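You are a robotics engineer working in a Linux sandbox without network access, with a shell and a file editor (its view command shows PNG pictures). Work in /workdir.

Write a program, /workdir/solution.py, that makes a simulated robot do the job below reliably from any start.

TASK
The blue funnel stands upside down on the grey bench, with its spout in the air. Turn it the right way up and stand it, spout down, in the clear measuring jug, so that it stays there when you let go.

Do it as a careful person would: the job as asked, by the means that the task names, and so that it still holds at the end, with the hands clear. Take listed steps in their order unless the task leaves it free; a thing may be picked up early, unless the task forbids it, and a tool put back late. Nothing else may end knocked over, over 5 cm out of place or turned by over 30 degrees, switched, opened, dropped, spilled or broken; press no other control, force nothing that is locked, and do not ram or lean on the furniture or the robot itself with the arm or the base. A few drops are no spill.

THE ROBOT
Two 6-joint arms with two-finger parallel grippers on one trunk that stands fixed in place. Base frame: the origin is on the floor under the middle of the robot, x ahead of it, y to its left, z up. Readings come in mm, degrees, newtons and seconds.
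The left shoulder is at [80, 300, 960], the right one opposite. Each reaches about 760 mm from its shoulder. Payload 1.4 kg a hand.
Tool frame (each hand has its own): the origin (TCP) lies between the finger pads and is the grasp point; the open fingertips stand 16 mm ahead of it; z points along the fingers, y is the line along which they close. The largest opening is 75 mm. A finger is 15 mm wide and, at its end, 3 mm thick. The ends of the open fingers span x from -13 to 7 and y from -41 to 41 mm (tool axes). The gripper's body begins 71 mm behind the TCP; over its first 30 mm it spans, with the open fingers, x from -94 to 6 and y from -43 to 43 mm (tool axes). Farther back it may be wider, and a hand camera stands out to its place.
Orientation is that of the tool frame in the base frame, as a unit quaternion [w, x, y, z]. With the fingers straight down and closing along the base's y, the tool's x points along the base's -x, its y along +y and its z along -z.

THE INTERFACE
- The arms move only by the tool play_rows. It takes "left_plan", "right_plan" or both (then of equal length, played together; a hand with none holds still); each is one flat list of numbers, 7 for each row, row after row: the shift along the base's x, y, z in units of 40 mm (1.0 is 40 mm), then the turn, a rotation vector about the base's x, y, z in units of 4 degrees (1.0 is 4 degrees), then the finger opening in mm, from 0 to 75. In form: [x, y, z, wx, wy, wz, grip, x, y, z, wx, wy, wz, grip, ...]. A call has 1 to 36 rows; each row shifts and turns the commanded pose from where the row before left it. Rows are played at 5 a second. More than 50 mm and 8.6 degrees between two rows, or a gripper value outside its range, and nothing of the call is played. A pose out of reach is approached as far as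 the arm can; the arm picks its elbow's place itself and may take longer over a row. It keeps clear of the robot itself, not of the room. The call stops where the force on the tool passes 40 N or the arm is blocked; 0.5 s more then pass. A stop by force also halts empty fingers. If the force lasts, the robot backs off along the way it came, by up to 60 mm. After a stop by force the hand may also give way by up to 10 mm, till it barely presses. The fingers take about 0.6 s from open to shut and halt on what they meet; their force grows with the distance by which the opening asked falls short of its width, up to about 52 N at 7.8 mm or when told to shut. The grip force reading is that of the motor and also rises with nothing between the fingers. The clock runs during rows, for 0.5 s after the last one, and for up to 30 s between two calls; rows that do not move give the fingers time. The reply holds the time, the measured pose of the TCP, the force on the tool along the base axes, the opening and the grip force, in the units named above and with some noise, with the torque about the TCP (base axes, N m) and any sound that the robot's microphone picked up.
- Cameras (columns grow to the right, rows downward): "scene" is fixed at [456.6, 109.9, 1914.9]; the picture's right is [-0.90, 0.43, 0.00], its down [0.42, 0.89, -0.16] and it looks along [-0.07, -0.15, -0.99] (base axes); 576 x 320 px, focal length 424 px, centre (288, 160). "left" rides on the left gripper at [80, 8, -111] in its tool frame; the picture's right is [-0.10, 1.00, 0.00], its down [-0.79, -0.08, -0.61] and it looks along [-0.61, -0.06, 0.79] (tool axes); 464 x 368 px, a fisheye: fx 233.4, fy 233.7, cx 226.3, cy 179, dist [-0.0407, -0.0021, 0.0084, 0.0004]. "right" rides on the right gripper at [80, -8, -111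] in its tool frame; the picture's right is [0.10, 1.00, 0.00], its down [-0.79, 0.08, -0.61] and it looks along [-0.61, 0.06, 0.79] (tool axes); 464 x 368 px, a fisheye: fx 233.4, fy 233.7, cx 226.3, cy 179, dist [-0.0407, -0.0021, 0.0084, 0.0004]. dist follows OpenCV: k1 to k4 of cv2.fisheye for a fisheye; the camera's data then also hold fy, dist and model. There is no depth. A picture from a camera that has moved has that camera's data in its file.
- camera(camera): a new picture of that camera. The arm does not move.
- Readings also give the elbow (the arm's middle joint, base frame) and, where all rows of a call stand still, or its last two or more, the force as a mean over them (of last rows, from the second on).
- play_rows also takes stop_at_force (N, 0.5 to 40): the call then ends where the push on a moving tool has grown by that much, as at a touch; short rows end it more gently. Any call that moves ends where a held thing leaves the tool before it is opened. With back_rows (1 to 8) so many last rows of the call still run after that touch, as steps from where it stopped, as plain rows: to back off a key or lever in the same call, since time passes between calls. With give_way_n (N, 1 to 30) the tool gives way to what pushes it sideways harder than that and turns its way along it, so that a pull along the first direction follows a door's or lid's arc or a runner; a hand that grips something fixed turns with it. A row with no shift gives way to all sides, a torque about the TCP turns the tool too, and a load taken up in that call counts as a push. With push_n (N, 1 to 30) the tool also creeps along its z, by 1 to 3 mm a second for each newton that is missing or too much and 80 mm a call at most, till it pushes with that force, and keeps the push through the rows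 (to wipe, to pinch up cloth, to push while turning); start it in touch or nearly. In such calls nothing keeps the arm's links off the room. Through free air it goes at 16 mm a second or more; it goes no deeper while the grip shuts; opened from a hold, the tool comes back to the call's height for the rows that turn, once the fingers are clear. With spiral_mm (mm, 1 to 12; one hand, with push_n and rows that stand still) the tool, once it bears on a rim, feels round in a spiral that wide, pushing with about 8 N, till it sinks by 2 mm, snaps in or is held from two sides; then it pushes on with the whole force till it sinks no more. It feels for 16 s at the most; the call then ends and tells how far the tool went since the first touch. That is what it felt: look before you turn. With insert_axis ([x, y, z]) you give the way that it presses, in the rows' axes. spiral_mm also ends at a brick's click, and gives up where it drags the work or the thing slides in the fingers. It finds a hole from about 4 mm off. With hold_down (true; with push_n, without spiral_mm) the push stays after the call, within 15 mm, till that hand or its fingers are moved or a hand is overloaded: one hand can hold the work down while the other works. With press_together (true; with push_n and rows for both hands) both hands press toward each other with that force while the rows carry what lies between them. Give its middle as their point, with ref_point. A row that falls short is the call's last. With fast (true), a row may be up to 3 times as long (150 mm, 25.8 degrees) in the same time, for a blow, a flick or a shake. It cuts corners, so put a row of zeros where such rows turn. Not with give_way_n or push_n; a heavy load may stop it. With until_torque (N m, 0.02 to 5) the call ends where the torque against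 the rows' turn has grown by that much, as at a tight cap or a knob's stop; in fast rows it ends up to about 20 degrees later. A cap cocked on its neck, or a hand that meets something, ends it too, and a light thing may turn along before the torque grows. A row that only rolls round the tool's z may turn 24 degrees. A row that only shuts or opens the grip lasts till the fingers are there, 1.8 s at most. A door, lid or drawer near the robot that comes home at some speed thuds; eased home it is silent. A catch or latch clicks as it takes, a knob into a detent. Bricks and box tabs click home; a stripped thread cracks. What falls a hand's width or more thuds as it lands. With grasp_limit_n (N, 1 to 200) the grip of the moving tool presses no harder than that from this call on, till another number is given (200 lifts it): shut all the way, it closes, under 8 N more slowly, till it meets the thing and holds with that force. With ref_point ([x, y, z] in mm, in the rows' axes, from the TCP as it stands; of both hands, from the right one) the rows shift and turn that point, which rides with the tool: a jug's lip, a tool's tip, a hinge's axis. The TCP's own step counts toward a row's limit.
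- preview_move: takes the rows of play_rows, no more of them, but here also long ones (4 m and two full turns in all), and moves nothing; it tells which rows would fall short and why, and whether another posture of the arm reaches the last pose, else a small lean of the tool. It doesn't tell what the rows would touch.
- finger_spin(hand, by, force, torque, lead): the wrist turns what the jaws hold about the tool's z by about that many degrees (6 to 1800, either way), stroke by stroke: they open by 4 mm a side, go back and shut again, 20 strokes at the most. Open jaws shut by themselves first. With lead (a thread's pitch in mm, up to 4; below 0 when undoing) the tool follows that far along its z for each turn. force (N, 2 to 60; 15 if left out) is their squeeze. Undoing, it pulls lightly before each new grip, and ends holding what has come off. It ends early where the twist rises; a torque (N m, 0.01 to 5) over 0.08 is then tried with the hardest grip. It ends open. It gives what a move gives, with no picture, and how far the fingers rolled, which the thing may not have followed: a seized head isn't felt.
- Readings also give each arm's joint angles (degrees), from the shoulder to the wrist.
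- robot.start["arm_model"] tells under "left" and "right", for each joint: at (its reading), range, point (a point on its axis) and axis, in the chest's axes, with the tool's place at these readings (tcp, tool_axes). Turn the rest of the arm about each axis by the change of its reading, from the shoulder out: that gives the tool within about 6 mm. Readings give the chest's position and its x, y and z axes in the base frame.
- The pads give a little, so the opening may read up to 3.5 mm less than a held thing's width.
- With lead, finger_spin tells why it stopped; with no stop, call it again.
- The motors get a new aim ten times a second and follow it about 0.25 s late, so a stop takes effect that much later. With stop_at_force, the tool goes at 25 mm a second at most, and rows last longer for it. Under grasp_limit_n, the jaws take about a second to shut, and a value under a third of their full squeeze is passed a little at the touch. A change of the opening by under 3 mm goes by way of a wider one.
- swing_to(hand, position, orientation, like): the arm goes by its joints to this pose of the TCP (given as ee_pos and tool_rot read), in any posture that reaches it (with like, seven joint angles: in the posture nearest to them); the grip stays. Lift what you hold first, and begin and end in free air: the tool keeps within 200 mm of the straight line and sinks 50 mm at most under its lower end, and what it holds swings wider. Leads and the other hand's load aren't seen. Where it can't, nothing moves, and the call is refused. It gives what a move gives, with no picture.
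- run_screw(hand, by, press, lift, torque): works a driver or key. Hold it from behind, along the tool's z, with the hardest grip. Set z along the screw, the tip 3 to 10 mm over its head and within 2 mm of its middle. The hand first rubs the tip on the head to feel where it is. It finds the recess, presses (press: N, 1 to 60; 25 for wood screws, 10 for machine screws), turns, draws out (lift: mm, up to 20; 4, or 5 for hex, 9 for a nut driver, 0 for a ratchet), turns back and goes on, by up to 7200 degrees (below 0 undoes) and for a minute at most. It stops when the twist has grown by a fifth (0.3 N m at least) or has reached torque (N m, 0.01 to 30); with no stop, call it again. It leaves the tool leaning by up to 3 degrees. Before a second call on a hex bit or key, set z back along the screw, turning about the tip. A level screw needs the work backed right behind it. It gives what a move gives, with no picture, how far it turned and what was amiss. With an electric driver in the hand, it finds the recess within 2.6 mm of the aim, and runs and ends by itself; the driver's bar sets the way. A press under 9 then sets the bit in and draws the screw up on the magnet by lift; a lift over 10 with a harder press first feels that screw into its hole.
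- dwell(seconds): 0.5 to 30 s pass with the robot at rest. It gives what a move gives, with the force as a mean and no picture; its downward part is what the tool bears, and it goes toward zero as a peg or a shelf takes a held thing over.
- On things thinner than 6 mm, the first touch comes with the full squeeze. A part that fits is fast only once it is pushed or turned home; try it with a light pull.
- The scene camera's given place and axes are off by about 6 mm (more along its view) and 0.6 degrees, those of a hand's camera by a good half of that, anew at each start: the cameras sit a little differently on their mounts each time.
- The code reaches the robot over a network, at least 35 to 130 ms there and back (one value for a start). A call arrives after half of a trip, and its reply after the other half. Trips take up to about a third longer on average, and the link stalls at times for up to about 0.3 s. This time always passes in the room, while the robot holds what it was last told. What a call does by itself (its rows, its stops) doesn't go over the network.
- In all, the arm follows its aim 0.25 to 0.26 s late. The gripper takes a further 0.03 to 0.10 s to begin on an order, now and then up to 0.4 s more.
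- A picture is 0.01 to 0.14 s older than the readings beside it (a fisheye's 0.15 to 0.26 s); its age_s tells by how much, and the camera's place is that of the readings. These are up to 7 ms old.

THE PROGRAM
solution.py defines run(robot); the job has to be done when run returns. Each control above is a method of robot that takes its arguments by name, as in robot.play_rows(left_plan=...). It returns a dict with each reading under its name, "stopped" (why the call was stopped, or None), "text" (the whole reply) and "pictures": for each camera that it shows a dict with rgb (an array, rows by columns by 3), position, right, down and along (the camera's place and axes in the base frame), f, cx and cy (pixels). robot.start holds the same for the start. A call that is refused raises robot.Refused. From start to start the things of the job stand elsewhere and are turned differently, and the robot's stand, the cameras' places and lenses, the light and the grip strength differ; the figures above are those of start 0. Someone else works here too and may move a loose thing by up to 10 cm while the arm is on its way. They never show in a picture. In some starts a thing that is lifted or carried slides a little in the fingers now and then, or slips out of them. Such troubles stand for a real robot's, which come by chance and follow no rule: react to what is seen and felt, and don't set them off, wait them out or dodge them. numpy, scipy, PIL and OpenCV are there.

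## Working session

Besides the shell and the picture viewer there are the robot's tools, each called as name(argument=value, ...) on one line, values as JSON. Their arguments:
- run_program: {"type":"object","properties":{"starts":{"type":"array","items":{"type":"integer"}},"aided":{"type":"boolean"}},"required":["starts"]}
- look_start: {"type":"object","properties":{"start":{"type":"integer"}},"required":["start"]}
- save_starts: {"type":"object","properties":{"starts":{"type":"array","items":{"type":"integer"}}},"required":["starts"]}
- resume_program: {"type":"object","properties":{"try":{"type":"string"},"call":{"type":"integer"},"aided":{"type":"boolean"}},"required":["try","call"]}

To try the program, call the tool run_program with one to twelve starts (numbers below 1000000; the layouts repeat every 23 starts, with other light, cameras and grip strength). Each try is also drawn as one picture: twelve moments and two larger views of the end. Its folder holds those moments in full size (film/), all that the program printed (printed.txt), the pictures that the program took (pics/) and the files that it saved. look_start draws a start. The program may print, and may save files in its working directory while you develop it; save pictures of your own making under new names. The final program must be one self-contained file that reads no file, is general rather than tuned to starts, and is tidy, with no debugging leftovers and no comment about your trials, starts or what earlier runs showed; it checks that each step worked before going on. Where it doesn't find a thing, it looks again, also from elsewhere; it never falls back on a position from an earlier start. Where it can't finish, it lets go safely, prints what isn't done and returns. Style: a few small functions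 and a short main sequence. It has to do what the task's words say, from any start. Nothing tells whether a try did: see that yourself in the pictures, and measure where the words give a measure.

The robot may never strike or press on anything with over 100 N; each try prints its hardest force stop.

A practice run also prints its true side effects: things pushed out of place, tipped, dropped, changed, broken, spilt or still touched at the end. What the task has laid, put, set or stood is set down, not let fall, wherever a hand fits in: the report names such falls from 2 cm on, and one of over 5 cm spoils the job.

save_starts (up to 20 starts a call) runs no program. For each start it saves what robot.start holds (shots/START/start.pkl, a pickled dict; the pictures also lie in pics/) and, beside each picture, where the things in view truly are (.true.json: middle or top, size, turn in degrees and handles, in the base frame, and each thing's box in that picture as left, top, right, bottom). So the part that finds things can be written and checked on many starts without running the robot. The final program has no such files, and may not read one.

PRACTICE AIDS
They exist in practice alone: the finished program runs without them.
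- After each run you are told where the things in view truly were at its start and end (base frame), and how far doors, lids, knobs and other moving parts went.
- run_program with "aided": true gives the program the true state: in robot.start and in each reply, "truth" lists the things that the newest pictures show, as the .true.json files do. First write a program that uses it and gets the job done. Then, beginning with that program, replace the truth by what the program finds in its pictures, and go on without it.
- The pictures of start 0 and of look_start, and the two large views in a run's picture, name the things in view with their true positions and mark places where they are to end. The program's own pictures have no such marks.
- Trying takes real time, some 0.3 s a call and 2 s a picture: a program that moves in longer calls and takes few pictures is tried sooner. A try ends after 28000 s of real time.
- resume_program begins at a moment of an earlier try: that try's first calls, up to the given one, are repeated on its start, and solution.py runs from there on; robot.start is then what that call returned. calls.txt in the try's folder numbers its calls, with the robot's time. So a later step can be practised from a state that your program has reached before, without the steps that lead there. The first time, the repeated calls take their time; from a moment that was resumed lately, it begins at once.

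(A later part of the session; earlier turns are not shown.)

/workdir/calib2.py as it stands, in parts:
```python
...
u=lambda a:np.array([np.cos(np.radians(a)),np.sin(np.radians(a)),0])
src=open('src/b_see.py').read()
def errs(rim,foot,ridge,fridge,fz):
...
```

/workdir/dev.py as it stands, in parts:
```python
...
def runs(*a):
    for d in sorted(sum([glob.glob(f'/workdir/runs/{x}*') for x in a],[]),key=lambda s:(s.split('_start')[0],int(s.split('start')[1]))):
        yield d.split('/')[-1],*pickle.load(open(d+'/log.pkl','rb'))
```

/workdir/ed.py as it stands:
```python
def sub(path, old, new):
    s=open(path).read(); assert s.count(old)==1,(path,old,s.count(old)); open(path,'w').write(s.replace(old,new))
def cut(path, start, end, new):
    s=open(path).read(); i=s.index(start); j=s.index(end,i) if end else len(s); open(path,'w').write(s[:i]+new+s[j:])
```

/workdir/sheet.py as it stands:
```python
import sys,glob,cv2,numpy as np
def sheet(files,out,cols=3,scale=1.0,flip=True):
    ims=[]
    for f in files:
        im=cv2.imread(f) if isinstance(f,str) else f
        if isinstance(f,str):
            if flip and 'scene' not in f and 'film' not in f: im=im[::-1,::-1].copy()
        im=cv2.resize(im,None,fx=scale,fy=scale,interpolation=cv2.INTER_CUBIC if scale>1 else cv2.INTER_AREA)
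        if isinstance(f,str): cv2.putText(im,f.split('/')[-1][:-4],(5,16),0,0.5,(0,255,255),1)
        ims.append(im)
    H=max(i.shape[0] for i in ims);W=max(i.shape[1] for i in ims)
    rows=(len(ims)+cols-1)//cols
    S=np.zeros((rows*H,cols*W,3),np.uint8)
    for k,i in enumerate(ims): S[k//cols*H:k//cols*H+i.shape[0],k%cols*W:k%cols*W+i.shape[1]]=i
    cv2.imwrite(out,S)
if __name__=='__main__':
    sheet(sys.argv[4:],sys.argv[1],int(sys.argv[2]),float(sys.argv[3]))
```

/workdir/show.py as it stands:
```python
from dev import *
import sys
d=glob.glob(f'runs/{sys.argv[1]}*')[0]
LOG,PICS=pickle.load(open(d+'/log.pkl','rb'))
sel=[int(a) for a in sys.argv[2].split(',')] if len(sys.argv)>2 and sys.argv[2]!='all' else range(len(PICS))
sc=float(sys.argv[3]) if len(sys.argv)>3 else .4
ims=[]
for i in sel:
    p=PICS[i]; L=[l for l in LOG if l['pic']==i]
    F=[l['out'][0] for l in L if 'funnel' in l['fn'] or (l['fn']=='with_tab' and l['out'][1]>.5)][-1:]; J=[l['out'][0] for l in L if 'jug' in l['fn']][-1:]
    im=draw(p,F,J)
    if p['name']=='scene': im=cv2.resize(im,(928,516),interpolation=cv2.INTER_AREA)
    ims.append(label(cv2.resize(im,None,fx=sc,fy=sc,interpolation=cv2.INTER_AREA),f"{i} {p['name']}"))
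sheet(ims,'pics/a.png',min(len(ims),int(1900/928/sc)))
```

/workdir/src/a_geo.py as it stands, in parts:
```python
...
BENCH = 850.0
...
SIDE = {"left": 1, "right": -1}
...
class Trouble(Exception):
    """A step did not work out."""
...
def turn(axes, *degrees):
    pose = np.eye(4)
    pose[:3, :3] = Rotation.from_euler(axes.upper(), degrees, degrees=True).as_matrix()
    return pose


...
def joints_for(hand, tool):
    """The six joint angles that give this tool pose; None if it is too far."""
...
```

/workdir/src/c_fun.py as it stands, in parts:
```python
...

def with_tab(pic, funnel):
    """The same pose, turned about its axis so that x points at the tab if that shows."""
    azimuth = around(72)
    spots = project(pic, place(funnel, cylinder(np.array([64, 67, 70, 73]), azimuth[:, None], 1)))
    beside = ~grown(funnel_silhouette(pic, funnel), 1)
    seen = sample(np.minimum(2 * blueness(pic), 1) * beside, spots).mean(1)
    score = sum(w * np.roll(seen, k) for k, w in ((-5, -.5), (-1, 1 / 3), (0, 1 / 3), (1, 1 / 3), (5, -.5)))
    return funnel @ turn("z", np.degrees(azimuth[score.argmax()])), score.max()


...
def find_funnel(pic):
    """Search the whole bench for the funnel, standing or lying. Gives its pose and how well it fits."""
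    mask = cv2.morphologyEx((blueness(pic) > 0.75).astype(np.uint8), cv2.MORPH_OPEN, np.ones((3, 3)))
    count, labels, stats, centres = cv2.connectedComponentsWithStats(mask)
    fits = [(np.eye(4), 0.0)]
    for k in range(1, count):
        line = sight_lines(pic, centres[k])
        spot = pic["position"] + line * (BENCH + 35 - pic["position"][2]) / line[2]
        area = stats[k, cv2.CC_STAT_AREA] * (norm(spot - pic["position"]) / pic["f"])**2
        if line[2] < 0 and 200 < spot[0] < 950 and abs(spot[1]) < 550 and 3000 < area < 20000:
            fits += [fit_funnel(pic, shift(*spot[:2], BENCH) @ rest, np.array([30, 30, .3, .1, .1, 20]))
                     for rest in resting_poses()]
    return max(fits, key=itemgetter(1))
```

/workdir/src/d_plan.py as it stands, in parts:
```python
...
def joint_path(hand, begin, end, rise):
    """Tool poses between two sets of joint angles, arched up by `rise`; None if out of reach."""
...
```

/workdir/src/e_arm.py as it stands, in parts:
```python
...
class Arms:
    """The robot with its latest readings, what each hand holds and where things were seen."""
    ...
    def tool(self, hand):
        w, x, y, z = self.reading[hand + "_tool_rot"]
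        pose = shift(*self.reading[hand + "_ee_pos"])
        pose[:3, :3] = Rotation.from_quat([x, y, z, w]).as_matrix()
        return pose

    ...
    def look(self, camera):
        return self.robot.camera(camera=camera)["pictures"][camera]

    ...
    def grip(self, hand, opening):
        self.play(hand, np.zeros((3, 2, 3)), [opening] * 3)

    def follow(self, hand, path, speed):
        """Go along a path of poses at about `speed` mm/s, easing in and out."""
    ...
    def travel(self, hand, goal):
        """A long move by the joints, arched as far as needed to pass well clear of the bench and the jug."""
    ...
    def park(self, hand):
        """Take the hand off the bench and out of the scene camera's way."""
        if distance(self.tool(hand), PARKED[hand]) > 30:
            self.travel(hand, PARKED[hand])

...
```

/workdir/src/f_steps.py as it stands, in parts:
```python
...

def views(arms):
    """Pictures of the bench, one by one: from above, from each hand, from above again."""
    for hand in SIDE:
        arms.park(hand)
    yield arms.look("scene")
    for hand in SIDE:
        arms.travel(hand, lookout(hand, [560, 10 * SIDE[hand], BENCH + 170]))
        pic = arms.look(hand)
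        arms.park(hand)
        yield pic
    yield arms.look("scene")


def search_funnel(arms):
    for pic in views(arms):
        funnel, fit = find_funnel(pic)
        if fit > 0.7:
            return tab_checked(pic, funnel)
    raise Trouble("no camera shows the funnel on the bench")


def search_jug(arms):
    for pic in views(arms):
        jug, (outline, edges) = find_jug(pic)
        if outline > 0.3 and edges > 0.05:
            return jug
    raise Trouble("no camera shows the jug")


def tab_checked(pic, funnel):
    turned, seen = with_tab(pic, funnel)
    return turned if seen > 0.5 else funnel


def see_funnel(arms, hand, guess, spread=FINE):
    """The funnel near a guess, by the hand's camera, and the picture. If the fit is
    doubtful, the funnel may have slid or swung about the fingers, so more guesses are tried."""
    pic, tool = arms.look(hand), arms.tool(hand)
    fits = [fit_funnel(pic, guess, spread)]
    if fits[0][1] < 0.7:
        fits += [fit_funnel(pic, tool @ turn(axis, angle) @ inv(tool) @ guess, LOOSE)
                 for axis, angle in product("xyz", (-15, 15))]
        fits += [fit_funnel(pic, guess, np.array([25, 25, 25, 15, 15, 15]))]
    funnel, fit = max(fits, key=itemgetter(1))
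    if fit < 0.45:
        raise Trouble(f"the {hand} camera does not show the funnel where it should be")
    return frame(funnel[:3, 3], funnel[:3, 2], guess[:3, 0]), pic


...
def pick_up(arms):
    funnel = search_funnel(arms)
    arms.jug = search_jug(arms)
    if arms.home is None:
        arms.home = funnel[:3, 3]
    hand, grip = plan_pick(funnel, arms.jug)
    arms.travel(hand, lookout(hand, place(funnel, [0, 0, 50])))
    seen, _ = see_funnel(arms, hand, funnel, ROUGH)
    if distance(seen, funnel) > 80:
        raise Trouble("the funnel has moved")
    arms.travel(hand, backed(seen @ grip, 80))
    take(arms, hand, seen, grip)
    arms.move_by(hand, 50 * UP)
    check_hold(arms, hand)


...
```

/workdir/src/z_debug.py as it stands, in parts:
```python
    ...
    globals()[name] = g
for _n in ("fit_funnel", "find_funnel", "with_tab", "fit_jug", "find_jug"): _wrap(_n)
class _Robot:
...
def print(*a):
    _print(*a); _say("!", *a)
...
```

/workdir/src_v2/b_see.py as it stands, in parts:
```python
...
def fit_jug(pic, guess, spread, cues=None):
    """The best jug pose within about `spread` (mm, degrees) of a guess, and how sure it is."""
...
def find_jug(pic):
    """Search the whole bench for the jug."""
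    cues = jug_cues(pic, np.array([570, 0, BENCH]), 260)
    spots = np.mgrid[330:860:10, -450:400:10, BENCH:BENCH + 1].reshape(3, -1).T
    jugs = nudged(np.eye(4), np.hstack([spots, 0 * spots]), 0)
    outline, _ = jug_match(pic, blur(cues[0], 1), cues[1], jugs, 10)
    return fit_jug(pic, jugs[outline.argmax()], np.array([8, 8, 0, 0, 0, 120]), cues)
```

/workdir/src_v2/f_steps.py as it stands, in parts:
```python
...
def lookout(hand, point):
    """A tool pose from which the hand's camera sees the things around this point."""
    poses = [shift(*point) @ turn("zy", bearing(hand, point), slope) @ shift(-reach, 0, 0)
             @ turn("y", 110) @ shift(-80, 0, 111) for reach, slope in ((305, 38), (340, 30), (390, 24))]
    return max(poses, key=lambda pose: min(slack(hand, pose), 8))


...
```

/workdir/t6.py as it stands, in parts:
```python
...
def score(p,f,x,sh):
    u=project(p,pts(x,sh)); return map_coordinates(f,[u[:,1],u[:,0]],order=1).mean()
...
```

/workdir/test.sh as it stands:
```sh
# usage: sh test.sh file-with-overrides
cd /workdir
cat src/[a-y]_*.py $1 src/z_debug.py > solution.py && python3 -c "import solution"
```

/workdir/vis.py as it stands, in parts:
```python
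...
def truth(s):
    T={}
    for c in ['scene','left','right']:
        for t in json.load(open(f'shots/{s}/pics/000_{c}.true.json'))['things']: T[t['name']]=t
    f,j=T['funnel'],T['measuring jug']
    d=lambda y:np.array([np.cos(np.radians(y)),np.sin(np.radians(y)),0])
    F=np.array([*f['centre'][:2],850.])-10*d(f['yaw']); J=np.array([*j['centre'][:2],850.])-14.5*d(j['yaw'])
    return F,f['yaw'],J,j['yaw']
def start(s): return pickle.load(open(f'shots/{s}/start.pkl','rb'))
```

```bash
cd /workdir && cat > t18.py <<'EOF'
from dev import *
import sys
for d,LOG,PICS in runs(sys.argv[1]):
    s=int(d.split('start')[1]); F,y,J,jy=truth(s); out=[d]
    for i in (2,3,4):
        p=PICS[i]; f,q=find_funnel(p) if len(sys.argv)>2 else [l for l in LOG if l['pic']==i][0]['out']; j,qj=find_jug(p)
        out.append(f"| {p['name'][0]} F{(f[:2,3]-F[:2]).round()} {f[2,2]:.0f} {q:.2f} J{(j[:3,3]-J).round()} {qj[0]:.2f} {qj[1]:.2f}")
    print(*out)
EOF
python3 t18.py 027
```

```text
027_start1 | s F[-6. -5.] 1 0.97 J[-13.  -3.   0.] 0.74 0.26 | l F[ 408. -552.] -0 0.35 J[ -3. -12.   0.] 0.45 0.19 | r F[ 8. 25.] 1 0.93 J[ 9. 15.  0.] 0.39 0.18
027_start2 | s F[ -0. -12.] 1 0.98 J[ -1. -10.   0.] 0.76 0.21 | l F[-505. -258.] 1 0.00 J[  8. -12.   0.] 0.29 0.38 | r F[ 5. -3.] 1 0.81 J[12.  7.  0.] 0.26 0.21
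027_start3 | s F[-4. -6.] 1 0.97 J[-8. -9.  0.] 0.53 0.12 | l F[ 16. -14.] 1 0.96 J[  9. -17.   0.] 0.32 0.15 | r F[ -4. -11.] 1 0.90 J[-12.  -7.   0.] 0.41 0.21
027_start5 | s F[ 9. -6.] 1 0.97 J[ 4. -2.  0.] 0.76 0.25 | l F[-478. -201.] 1 0.00 J[-16.  20.   0.] 0.32 0.13 | r F[13. 15.] 1 0.96 J[ 4. -0.  0.] 0.38 0.27
027_start6 | s F[-12.   3.] 1 0.95 J[-19.   4.   0.] 0.63 0.28 | l F[-441. -105.] 1 0.00 J[-1.  1.  0.] 0.29 0.05 | r F[22. 57.] 1 0.53 J[-11.  19.   0.] 0.22 0.11
027_start8 | s F[  3. -12.] 1 0.96 J[ -1. -10.   0.] 0.72 0.29 | l F[23. -6.] 1 1.00 J[ 0. -8.  0.] 0.41 0.06 | r F[25. 51.] 1 0.60 J[26. 15.  0.] 0.18 0.17
027_start10 | s F[3. 6.] 1 0.96 J[1. 6. 0.] 0.64 0.22 | l F[  3. -14.] 1 0.65 J[ 29. -36.   0.] 0.12 0.17 | r F[-21.  11.] 1 0.89 J[-27.   6.   0.] 0.20 0.20
027_start13 | s F[ -8. -10.] 1 0.97 J[-10.  -4.   0.] 0.72 0.18 | l F[-450.  -26.] 1 0.00 J[ 11. -11.   0.] 0.36 0.01 | r F[-1.  4.] 1 0.96 J[-5.  1.  0.] 0.26 0.24
027_start15 | s F[13.  5.] 1 0.97 J[8. 2. 0.] 0.69 0.26 | l F[-527. -185.] 1 0.00 J[ 34. -34.   0.] 0.35 0.04 | r F[-14. -20.] 1 0.91 J[ -7. -12.   0.] 0.34 0.22
027_start17 | s F[-4. 16.] 1 0.96 J[-9. 21.  0.] 0.63 0.27 | l F[-474. -217.] 1 0.00 J[ 12. -13.   0.] 0.38 0.08 | r F[ 6. 24.] 1 0.86 J[17.  9.  0.] 0.42 0.32
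027_start20 | s F[10.  4.] 1 0.99 J[4. 6. 0.] 0.77 0.24 | l F[-5.  6.] 1 1.00 J[-14.  12.   0.] 0.49 0.12 | r F[ 6. 23.] 1 0.87 J[-9. 13.  0.] 0.32 0.17
027_start21 | s F[-3. -6.] 1 0.99 J[-4. -0.  0.] 0.62 0.24 | l F[ 12. -17.] 1 0.95 J[ 14. -31.   0.] 0.36 0.00 | r F[-24. -15.] 1 0.63 J[-40.  -0.   0.] 0.24 0.15
```

```bash
cd /workdir && python3 show.py 027_start5 0,1,2,3,4 0.65
```

```text
(no output)
```

View /workdir/pics/a.png

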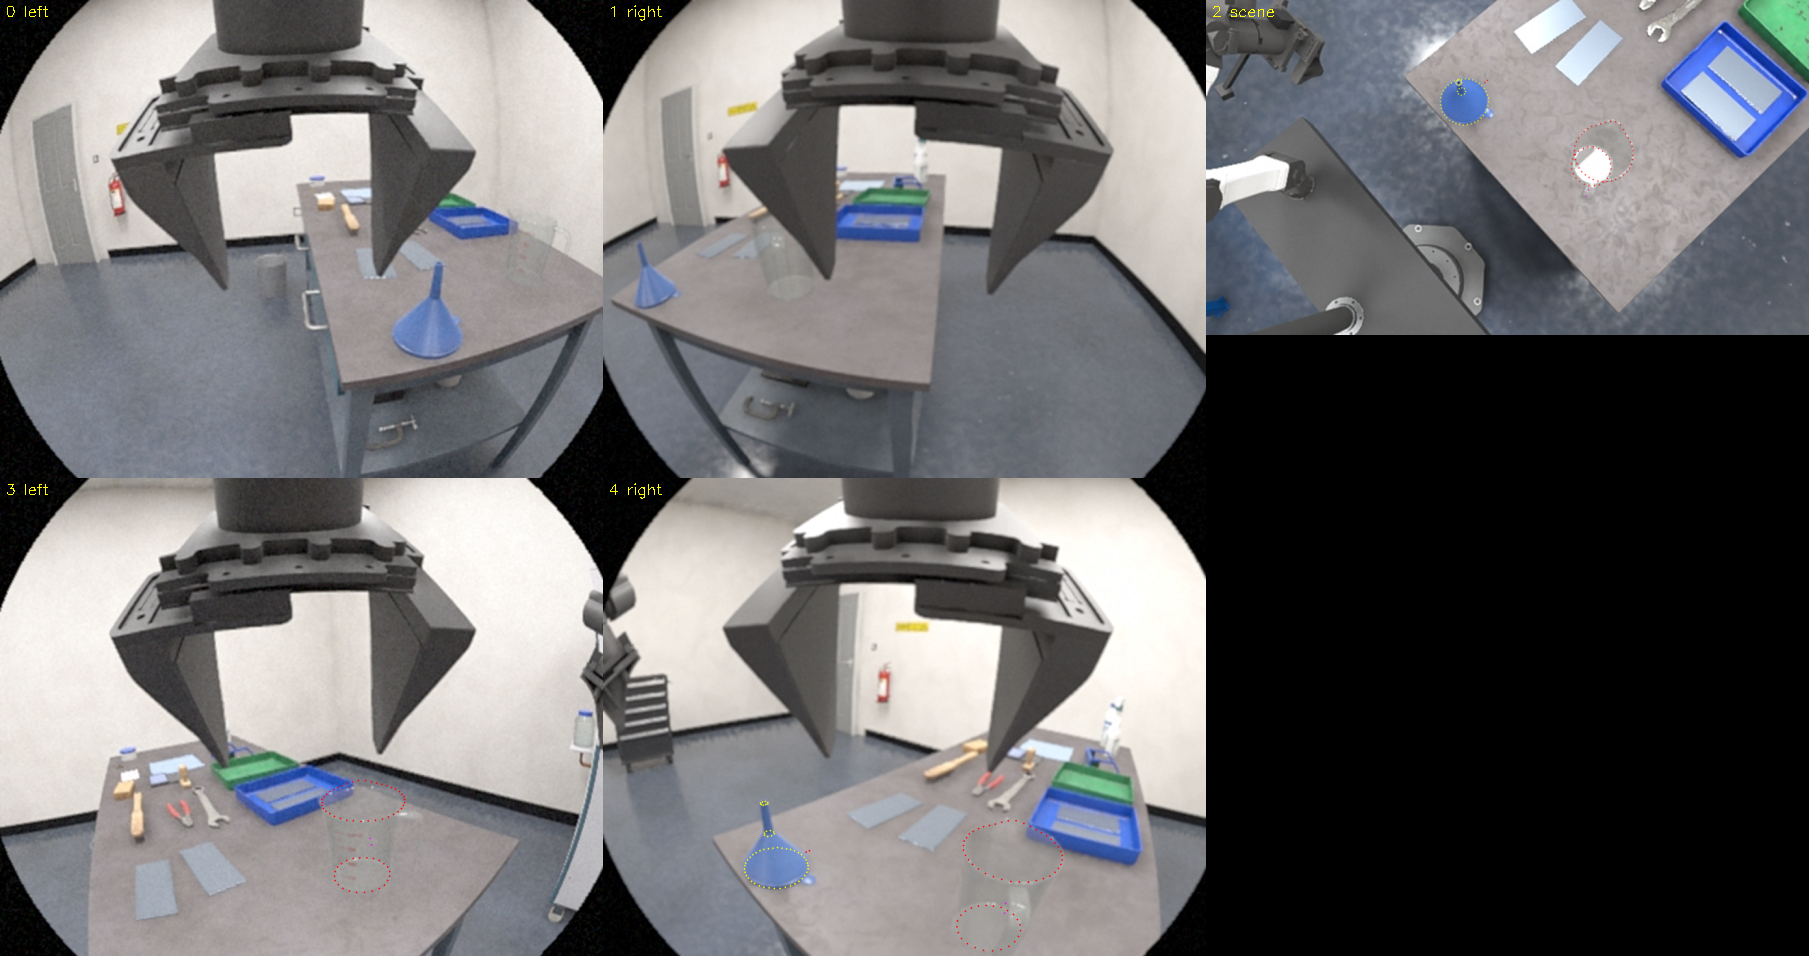

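```bash
cd /workdir && python3 - <<'EOF'
from ed import *
f='src/f_steps.py'
cut(f,'def views','def see_funnel','''def views(arms):
    """Pictures of the bench, one by one: with the hands parked, then from each hand over the bench."""
    for hand in SIDE:
        arms.park(hand)
    for camera in ("scene", *SIDE):
        yield arms.look(camera)
    for hand in SIDE:
        arms.travel(hand, lookout(hand, [560, 10 * SIDE[hand], BENCH + 170]))
        pic = arms.look(hand)
        arms.park(hand)
        yield pic


def search(arms, find, sure, name):
    """Try one view after the other until `find` is sure, or else take the best if that is fair."""
    fits = []
    for pic in views(arms):
        fits.append(find(pic))
        if fits[-1][1] > sure:
            break
    pose, fit = max(fits, key=itemgetter(1))
    if fit < 0.7 * sure:
        raise Trouble(f"no camera shows the {name} on the bench")
    return pose


''')
sub(f,'''    funnel = search_funnel(arms)
    arms.jug = search_jug(arms)
''','''    funnel = search(arms, find_funnel, 0.8, "funnel")
    arms.jug = search(arms, find_jug, 0.5, "jug")
''')
sub(f,'arms.jug = search_jug(arms)','arms.jug = search(arms, find_jug, 0.5, "jug")')
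sub(f,'tab_checked(pic, funnel)','with_tab(pic, funnel)')
c='src/c_fun.py'
sub(c,'''    return funnel @ turn("z", np.degrees(azimuth[score.argmax()])), score.max()''','''    return funnel @ turn("z", np.degrees(azimuth[score.argmax()])) if score.max() > 0.5 else funnel''')
sub(c,'''    return max(fits, key=itemgetter(1))''','''    funnel, fit = max(fits, key=itemgetter(1))
    return with_tab(pic, funnel), fit''')
b='src/b_see.py'
sub(b,'''    """Search the whole bench for the jug."""''','''    """Search the whole bench for the jug. Gives its pose and how well it fits."""''')
sub(b,'''    return fit_jug(pic, jugs[outline.argmax()], np.array([8, 8, 0, 0, 0, 120]), cues)''','''    jug, fit = fit_jug(pic, jugs[outline.argmax()], np.array([8, 8, 0, 0, 0, 120]), cues)
    return jug, sum(fit)''')
sub('src/z_debug.py','"with_tab", ','')
EOF
cat > tests/drop.py <<'EOF'

_travel = Arms.travel
_state = {"n": 0}
def _dropping(self, hand, goal):
    """Simulated slip: open the fingers part of the way along a carry, once."""
    mode = int(abs(self.robot.start["left_ee_pos"][0]) * 10) % 4
    if hand in self.held and not _state["n"] and hand == ("left" if mode < 2 else "right"):
        _state["n"] = 1
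        now = np.delete(self.reading[hand + "_joint angles"], 2)
        path = joint_path(hand, now, joints_for(hand, goal), 0)
        self.follow(hand, path[:(6, 13, 3, 9)[mode]], 130)
        self.grip(hand, 60); self.grip(hand, 0)
        print("DROP", mode, self.tool(hand)[:3, 3].round())
        raise Trouble("simulated slip")
    _travel(self, hand, goal)
Arms.travel = _dropping
EOF
sh test.sh tests/drop.py; python3 t18.py 027 x 2>&1 | tail -3
```

```text
    out.append(f"| {p['name'][0]} F{(f[:2,3]-F[:2]).round()} {f[2,2]:.0f} {q:.2f} J{(j[:3,3]-J).round()} {qj[0]:.2f} {qj[1]:.2f}")
                                                                                                          ~~^^^
IndexError: invalid index to scalar variable.
```

run_program(starts=[0,3,4,7,8,9,12,16,19,21], aided=true)

```text
start 0: the program ran to its end; ended at 289 s after 133 calls; force stops 0; side effects: none; picture: runs/028_start0/film.png
truly, at the start (base frame, mm): funnel middle [503.0, 179.0, 912.0], turned 37.0 degrees; measuring jug middle [495.0, -115.0, 922.0], turned 105.0 degrees; steel coupon middle [720.0, 260.0, 851.0], turned 174.0 degrees; steel coupon middle [740.0, 140.0, 851.0], turned -175.0 degrees
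truly, at the end (base frame, mm): funnel middle [433.0, 9.0, 878.0], turned -73.0 degrees; measuring jug middle [495.0, -115.0, 922.0], turned 106.0 degrees
39 right None heard: thud
DROP 2 [ 491.   51. 1128.]
Trouble in carry_on: simulated slip
Trouble in carry_on: the funnel has moved
55 left None left hand out of reach, approached as far as the arm can: row 6 (row 6: joint 4 at its end (1 is at the shoulder); short by 11.0 mm and 0.0 degrees)
Trouble in carry_on: the funnel has moved
68 left None left hand out of reach, approached as far as the arm can: row 6 (row 6: joint 4 at its end (1 is at the shoulder); short by 7.0 mm and 0.0 degrees)
Trouble in carry_on: the funnel has moved
80 left None left hand out of reach, approached as far as the arm can: row 6 (row 6: joint 4 at its end (1 is at the shoulder); short by 7.0 mm and 0.0 degrees)
Trouble in carry_on: the funnel has moved
93 left None left hand out of reach, approached as far as the arm can: row 6 (row 6: joint 4 at its end (1 is at the shoulder); short by 8.0 mm and 0.0 degrees)
Trouble in carry_on: the funnel has moved
106 left None left hand out of reach, approached as far as the arm can: row 6 (row 6: joint 4 at its end (1 is at the shoulder); short by 8.0 mm and 0.0 degrees)
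Trouble in carry_on: the funnel has moved
118 left None left hand out of reach, approached as far as the arm can: row 6 (row 6: joint 4 at its end (1 is at the shoulder); short by 9.0 mm and 0.0 degrees)
Trouble in carry_on: the funnel has moved
131 left None left hand out of reach, approached as far as the arm can: row 6 (row 6: joint 4 at its end (1 is at the shoulder); short by 8.0 mm and 0.0 degrees)
Not done: the funnel does not stand in the jug.

start 3: the program ran to its end; ended at 215 s after 113 calls; force stops 0; side effects: funnel on the floor; funnel was dropped, not set down; picture: runs/028_start3/film.png
truly, at the start (base frame, mm): funnel middle [639.0, 123.0, 912.0], turned -143.0 degrees; measuring jug middle [633.0, -128.0, 922.0], turned -67.0 degrees; steel coupon middle [820.0, 210.0, 851.0], turned 174.0 degrees
truly, at the end (base frame, mm): funnel middle [479.0, -86.0, 25.0], turned 94.0 degrees; measuring jug middle [633.0, -128.0, 922.0], turned -67.0 degrees
truly, parts that move: safety drawer slides from 0 (shut) to 400 (open) mm: 0 at the start, 0 to 0 on the way, 0 at the end
Trouble in carry_on: the funnel has moved
48 right None heard: thud, thud
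DROP 2 [ 487.   57. 1101.]
Trouble in carry_on: simulated slip
Trouble in carry_on: no camera shows the funnel on the bench
Trouble in carry_on: no camera shows the funnel on the bench
Trouble in carry_on: no camera shows the funnel on the bench
Trouble in carry_on: no camera shows the funnel on the bench
Trouble in carry_on: no camera shows the funnel on the bench
Trouble in carry_on: no camera shows the funnel on the bench
Not done: the funnel does not stand in the jug.

start 4: the program ran to its end; ended at 167 s after 93 calls; force stops 0; side effects: none; picture: runs/028_start4/film.png
truly, at the start (base frame, mm): funnel middle [501.0, 182.0, 912.0], turned 86.0 degrees; measuring jug middle [513.0, -194.0, 922.0], turned -155.0 degrees; steel coupon middle [770.0, 160.0, 851.0], turned 174.0 degrees; safety drawer middle [758.0, 122.0, 734.0], slid to 0.0 (shut 0.0, open 400.0)
truly, at the end (base frame, mm): funnel middle [533.0, -193.0, 942.0], turned -97.0 degrees; measuring jug middle [513.0, -194.0, 922.0], turned -155.0 degrees
truly, parts that move: safety drawer slides from 0 (shut) to 400 (open) mm: 0 at the start, 0 to 0 on the way, 0 at the end
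Trouble in carry_on: the funnel has moved
DROP 0 [ 574.  118. 1002.]
Trouble in carry_on: simulated slip
Done: the funnel stands in the jug.

start 7: the program ran to its end; ended at 334 s after 188 calls; force stops 0; side effects: none; picture: runs/028_start7/film.png
truly, at the start (base frame, mm): funnel middle [536.0, 56.0, 912.0], turned -115.0 degrees; measuring jug middle [551.0, -161.0, 922.0], turned 78.0 degrees; steel coupon middle [770.0, 260.0, 851.0], turned 174.0 degrees; steel coupon middle [790.0, 140.0, 851.0], turned -175.0 degrees
truly, at the end (base frame, mm): funnel middle [626.0, 80.0, 874.0], turned 39.0 degrees; measuring jug middle [551.0, -161.0, 922.0], turned 78.0 degrees
41 right None heard: thud
DROP 3 [ 496.  -16. 1124.]
Trouble in carry_on: simulated slip
Trouble in carry_on: the left camera does not show the funnel where it should be
Trouble in carry_on: the left camera does not show the funnel where it should be
Trouble in carry_on: the left camera does not show the funnel where it should be
Trouble in carry_on: the left camera does not show the funnel where it should be
Trouble in carry_on: the left camera does not show the funnel where it should be
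Trouble in carry_on: the left camera does not show the funnel where it should be
Trouble in carry_on: the left camera does not show the funnel where it should be
Not done: the funnel does not stand in the jug.

start 8: the program ran to its end; ended at 137 s after 86 calls; force stops 0; side effects: none; picture: runs/028_start8/film.png
truly, at the start (base frame, mm): funnel middle [549.0, 213.0, 912.0], turned 165.0 degrees; measuring jug middle [609.0, -168.0, 922.0], turned -4.0 degrees; steel coupon middle [770.0, 260.0, 851.0], turned 174.0 degrees; safety drawer middle [758.0, 222.0, 734.0], slid to 0.0 (shut 0.0, open 400.0); steel coupon middle [790.0, 140.0, 851.0], turned -175.0 degrees
truly, at the end (base frame, mm): funnel middle [653.0, -100.0, 887.0], turned -121.0 degrees; measuring jug middle [609.0, -169.0, 922.0], turned -5.0 degrees
truly, parts that move: safety drawer slides from 0 (shut) to 400 (open) mm: 0 at the start, 0 to 0 on the way, 0 at the end
20 left stopped in row 11 (left hand): the held thing left the tool; the commanded pose is now the measured one stopped in row 11 (left hand): the held thing left the tool; the commanded pose is now the measured one
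Trouble in carry_on: the left hand was stopped: stopped in row 11 (left hand): the held thing left the tool; the commanded pose is now the measured one
63 right None heard: thud
DROP 3 [ 512.   -1. 1110.]
Trouble in carry_on: simulated slip
Trouble in carry_on: the funnel is out of reach
Trouble in carry_on: the funnel is out of reach
Trouble in carry_on: the funnel is out of reach
Trouble in carry_on: the funnel is out of reach
Trouble in carry_on: the funnel is out of reach
Trouble in carry_on: the funnel is out of reach
Not done: the funnel does not stand in the jug.

start 9: the program ran to its end; ended at 352 s after 189 calls; force stops 0; side effects: none; picture: runs/028_start9/film.png
truly, at the start (base frame, mm): funnel middle [528.0, 173.0, 912.0], turned -89.0 degrees; measuring jug middle [519.0, -101.0, 922.0], turned 170.0 degrees; steel coupon middle [720.0, 260.0, 851.0], turned 174.0 degrees; steel coupon middle [740.0, 140.0, 851.0], turned -175.0 degrees
truly, at the end (base frame, mm): funnel middle [605.0, 53.0, 874.0], turned 61.0 degrees; measuring jug middle [519.0, -105.0, 922.0], turned 170.0 degrees
39 right None heard: thud
DROP 3 [ 477.    9. 1127.]
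Trouble in carry_on: simulated slip
Trouble in carry_on: the left camera does not show the funnel where it should be
Trouble in carry_on: the left camera does not show the funnel where it should be
Trouble in carry_on: the left camera does not show the funnel where it should be
Trouble in carry_on: the left camera does not show the funnel where it should be
Trouble in carry_on: the left camera does not show the funnel where it should be
Trouble in carry_on: the left camera does not show the funnel where it should be
Trouble in carry_on: the left camera does not show the funnel where it should be
Not done: the funnel does not stand in the jug.

start 12: the program ran to its end; ended at 179 s after 97 calls; force stops 0; side effects: none; picture: runs/028_start12/film.png
truly, at the start (base frame, mm): funnel middle [572.0, 82.0, 912.0], turned -108.0 degrees; measuring jug middle [675.0, -136.0, 922.0], turned 166.0 degrees; steel coupon middle [770.0, 160.0, 851.0], turned 174.0 degrees; safety drawer middle [758.0, 122.0, 734.0], slid to 0.0 (shut 0.0, open 400.0)
truly, at the end (base frame, mm): funnel middle [701.0, -147.0, 943.0], turned -48.0 degrees; measuring jug middle [675.0, -137.0, 922.0], turned 167.0 degrees
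truly, parts that move: safety drawer slides from 0 (shut) to 400 (open) mm: 0 at the start, 0 to 0 on the way, 0 at the end
DROP 2 [ 485.   49. 1092.]
Trouble in carry_on: simulated slip
Done: the funnel stands in the jug.

start 16: the program ran to its end; ended at 229 s after 118 calls; force stops 0; side effects: funnel on the floor; picture: runs/028_start16/film.png
truly, at the start (base frame, mm): funnel middle [499.0, 128.0, 912.0], turned -175.0 degrees; measuring jug middle [574.0, -126.0, 922.0], turned 11.0 degrees; steel coupon middle [770.0, 210.0, 851.0], turned 174.0 degrees; safety drawer middle [758.0, 172.0, 734.0], slid to 0.0 (shut 0.0, open 400.0); steel coupon middle [790.0, 90.0, 851.0], turned -175.0 degrees
truly, at the end (base frame, mm): funnel middle [151.0, 321.0, 25.0], turned 73.0 degrees; measuring jug middle [574.0, -126.0, 922.0], turned 11.0 degrees
truly, parts that move: safety drawer slides from 0 (shut) to 400 (open) mm: 0 at the start, 0 to 0 on the way, 0 at the end
37 right None heard: thud
DROP 2 [ 479.   61. 1114.]
Trouble in carry_on: simulated slip
Trouble in carry_on: no camera shows the funnel on the bench
Trouble in carry_on: the funnel is out of reach
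Trouble in carry_on: the funnel is out of reach
Trouble in carry_on: the funnel is out of reach
Trouble in carry_on: the funnel is out of reach
Trouble in carry_on: the funnel is out of reach
Trouble in carry_on: the funnel is out of reach
Not done: the funnel does not stand in the jug.

start 19: the program ran to its end; ended at 221 s after 114 calls; force stops 0; side effects: funnel on the floor; picture: runs/028_start19/film.png
truly, at the start (base frame, mm): funnel middle [488.0, 191.0, 912.0], turned 12.0 degrees; measuring jug middle [537.0, -209.0, 922.0], turned -34.0 degrees; steel coupon middle [770.0, 210.0, 851.0], turned 174.0 degrees; steel coupon middle [790.0, 90.0, 851.0], turned -175.0 degrees
truly, at the end (base frame, mm): funnel middle [158.0, -504.0, 40.0], turned -24.0 degrees; measuring jug middle [537.0, -210.0, 922.0], turned -34.0 degrees
Trouble in carry_on: the funnel has moved
49 right None heard: thud, thud
DROP 2 [ 500.   53. 1123.]
Trouble in carry_on: simulated slip
Trouble in carry_on: no camera shows the funnel on the bench
Trouble in carry_on: no camera shows the funnel on the bench
Trouble in carry_on: no camera shows the funnel on the bench
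Trouble in carry_on: no camera shows the funnel on the bench
Trouble in carry_on: no camera shows the funnel on the bench
Trouble in carry_on: no camera shows the funnel on the bench
Not done: the funnel does not stand in the jug.

start 21: the program ran to its end; ended at 171 s after 92 calls; force stops 0; side effects: none; picture: runs/028_start21/film.png
truly, at the start (base frame, mm): funnel middle [558.0, 64.0, 912.0], turned -138.0 degrees; measuring jug middle [555.0, -223.0, 922.0], turned 75.0 degrees; steel coupon middle [770.0, 210.0, 851.0], turned 174.0 degrees; safety drawer middle [758.0, 172.0, 734.0], slid to 0.0 (shut 0.0, open 400.0); steel coupon middle [790.0, 90.0, 851.0], turned -175.0 degrees
truly, at the end (base frame, mm): funnel middle [559.0, -230.0, 943.0], turned 48.0 degrees; measuring jug middle [555.0, -223.0, 922.0], turned 75.0 degrees
truly, parts that move: safety drawer slides from 0 (shut) to 400 (open) mm: 0 at the start, 0 to 0 on the way, 0 at the end
37 right None heard: thud
DROP 2 [ 491.   42. 1089.]
Trouble in carry_on: simulated slip
Done: the funnel stands in the jug.
```

```bash
cd /workdir && sed -n 18,50p runs/028_start8/trace.txt | cut -c1-220; cat runs/028_start8/printed.txt; python3 - <<'EOF'
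from dev import *
for d,LOG,PICS in runs('028_start8'):
    for i,p in enumerate(PICS): print(i,p['name'],p['call'],[(t['centre'],t['tilt']) for t in p['truth'] if t['name'] in('funnel',)])
EOF
grep -A6 'take\|^19\|^20' runs/010_start8/trace.txt | head -30 | cut -c1-200
```

```text
   see_funnel pic 4 [566.9 211.2 852.2] [ -0.  -3. 100.] d [-1.2  0.4  1. ] [0.6 1.4 0. ] q 95
14 t24 left 7 [564.6 209.9 951.6] q [10 27 84 29 88 -5] F [-5  0 -1] o 40.0 0.0 
15 t25 left 4 [565.6 209.4 946.6] q [10 28 83 29 88 -5] F [-1  1  1] o 40.0 0.0 
16 t27 left 5 [566.2 209.3 946.7] q [10 28 83 29 88 -5] F [-5  0  0] o 16.2 54.8 
17 camera left pic 5
   see_funnel pic 5 [565.9 211.2 852. ] [  2.  -4. 100.] d [-0.5 -1.   0.2] [0.7 1.3 0. ] q 91
!take [-1.8 -1.6  1.2] 16.2
18 t29 left 8 [566.4 209.2 992.1] q [10 28 72 40 88 -5] F [-6  1 -3] o 16.2 55.5 
19 camera left pic 6
   see_funnel pic 6 [565.3 211.9 897. ] [  3.  -5. 100.] d [-0.   0.2 -0.4] [0.  0.2 0. ] q 91
20 t32 left 25 [ 556.   176.2 1011.6] q [ 6 27 73 40 71 24] F [1 0 0] o 0.0 41.8 stopped in row 11 (left hand): the held thing left the tool; the commanded pose is now the measured one stopped in row 11 (left hand): the 
! 20 left stopped in row 11 (left hand): the held thing left the tool; the commanded pose is now the measured one stopped in row 11 (left hand): the held thing left the tool; the commanded pose is now the measured one
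! Trouble in carry_on: the left hand was stopped: stopped in row 11 (left hand): the held thing left the tool; the commanded pose is now the measured one
21 t33 right 0 [ 272.3 -391.4 1088.8] q [-28 -20  97  76  77 -25] F [-1  0  0] o 75.0 0.0 
22 t35 left 5 [ 556.3  177.  1011.4] q [ 6 27 73 40 71 24] F [-3  0 -1] o 75.0 0.0 
23 t38 left 9 [ 518.5  202.7 1053.4] q [ 3 20 73 49 69 22] F [ 0  0 -3] o 75.0 0.0 
24 t42 left 17 [ 270.7  390.4 1099.2] q [-30 -20  95  78  74 -27] F [1 0 1] o 75.0 0.1 
25 camera scene pic 7
   find_funnel pic 7 [552.5 170.1 850. ] [  0.   0. 100.] q 97.0 2.0s
26 camera scene pic 8
   find_jug pic 8 [ 594.1 -176.7  850. ] [  0.   0. 100.] q 104.0 0.3s
27 t48 left 16 [ 437.5  202.  1034.5] q [15  7 87 54 90  0] F [-2  2 -2] o 75.0 0.1 
28 camera left pic 9
   see_funnel pic 9 [558.5 176.  850.1] [ -2.  -2. 100.] d [6.  5.8 0.1] [ 1.  -1.3 -0. ] q 94
29 t50 left 7 [ 507.9  184.3 1010.9] q [15 14 89 35 92  0] F [-2  1  1] o 75.0 0.0 
30 t51 left 5 [517.1 183.  988.1] q [15 17 90 33 92  0] F [-1  0  0] o 75.0 0.1 
31 t53 left 4 [517.1 182.7 988.1] q [15 17 90 33 92  0] F [-4  2 -3] o 75.0 0.1 
32 t54 left 4 [518.9 182.3 989.3] q [15 17 90 32 92  0] F [0 1 0] o 75.0 0.2 
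33 camera left pic 10
   see_funnel pic 10 [558.3 181.6 852. ] [ -2.  -2. 100.] d [-0.2  5.6  1.9] [ 0.4 -0.   0. ] q 100
34 t56 left 6 [533.5 182.5 969.7] q [14 21 89 29 92 -1] F [-6  1 -2] o 75.0 0.0 
35 t57 left 4 [539.1 183.5 970.9] q [14 22 88 29 91 -1] F [-6  0 -1] o 75.0 0.0 
36 t59 left 4 [539.1 183.4 971. ] q [14 22 88 29 91 -1] F [-1  0  0] o 75.0 0.1 
20 left stopped in row 11 (left hand): the held thing left the tool; the commanded pose is now the measured one stopped in row 11 (left hand): the held thing left the tool; the commanded pose is now the measured one
Trouble in carry_on: the left hand was stopped: stopped in row 11 (left hand): the held thing left the tool; the commanded pose is now the measured one
63 right None heard: thud
DROP 3 [ 512.   -1. 1110.]
Trouble in carry_on: simulated slip
Trouble in carry_on: the funnel is out of reach
Trouble in carry_on: the funnel is out of reach
Trouble in carry_on: the funnel is out of reach
Trouble in carry_on: the funnel is out of reach
Trouble in carry_on: the funnel is out of reach
Trouble in carry_on: the funnel is out of reach
Not done: the funnel does not stand in the jug.
0 scene 3 [([549.0, 213.0, 912.0], 0)]
1 scene 4 [([549.0, 213.0, 912.0], 0)]
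2 left 6 [([549.0, 213.0, 912.0], 0)]
3 left 9 [([549.0, 213.0, 912.0], 0)]
4 left 13 [([549.0, 213.0, 912.0], 0)]
5 left 17 [([550.0, 214.0, 913.0], 0)]
6 left 19 [([550.0, 214.0, 958.0], 1)]
7 scene 25 [([540.0, 184.0, 912.0], 0)]
8 scene 26 [([540.0, 184.0, 912.0], 0)]
9 left 28 [([540.0, 184.0, 912.0], 0)]
10 left 33 [([540.0, 184.0, 912.0], 0)]
11 left 37 [([540.0, 184.0, 912.0], 0)]
12 left 42 [([540.0, 183.0, 913.0], 0)]
13 left 44 [([538.0, 183.0, 951.0], 1)]
14 left 46 [([519.0, 133.0, 1126.0], 88)]
15 right 48 [([519.0, 133.0, 1127.0], 88)]
16 right 51 [([519.0, 133.0, 1127.0], 88)]
17 right 53 [([519.0, 133.0, 1127.0], 88)]
18 right 57 [([516.0, 135.0, 1130.0], 92)]
19 right 61 [([524.0, 127.0, 1129.0], 91)]
20 scene 69 [([653.0, -100.0, 887.0], 112)]
21 scene 70 [([653.0, -100.0, 887.0], 112)]
22 scene 72 [([653.0, -100.0, 887.0], 112)]
23 scene 73 [([653.0, -100.0, 887.0], 112)]
24 scene 75 [([653.0, -100.0, 887.0], 112)]
25 scene 76 [([653.0, -100.0, 887.0], 112)]
26 scene 78 [([653.0, -100.0, 887.0], 112)]
27 scene 79 [([653.0, -100.0, 887.0], 112)]
28 scene 81 [([653.0, -100.0, 887.0], 112)]
29 scene 82 [([653.0, -100.0, 887.0], 112)]
30 scene 84 [([653.0, -100.0, 887.0], 112)]
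31 scene 85 [([653.0, -100.0, 887.0], 112)]
19 t38 right 22 [ 453.5  -37.2 1169.5] q [18 14 72 34 41 13] F [-4 -2 -3] o 75.0 0.1 
20 camera right pic 6
   fit_funnel pic 6 [ 512.4   50.  1126.3] [-19.  98.   5.] d [-9.9  6.6 19.7] [-1.5 -0.3  0.7] q 87.0 0.1s
   with_tab pic 6 [ 512.4   50.  1126.3] [-19.  98.   5.] d [0. 0. 0.] [ 0.9 -4.9 -0.2] q 77.0 0.0s
21 t40 right 8 [ 458.9   13.3 1180. ] q [24 22 59 37 45 15] F [-5 -2 -4] o 75.0 0.1 
22 t42 right 4 [ 459.2   13.8 1175.6] q [24 22 58 39 46 15] F [-4 -2 -2] o 75.0 0.1 
23 camera right pic 7
   fit_funnel pic 7 [ 513.2   50.2 1125.6] [-18.  98.   6.] d [ 0.9  0.3 -0.7] [ 0.5 -0.  -0.2] q 81.0 0.1s
```

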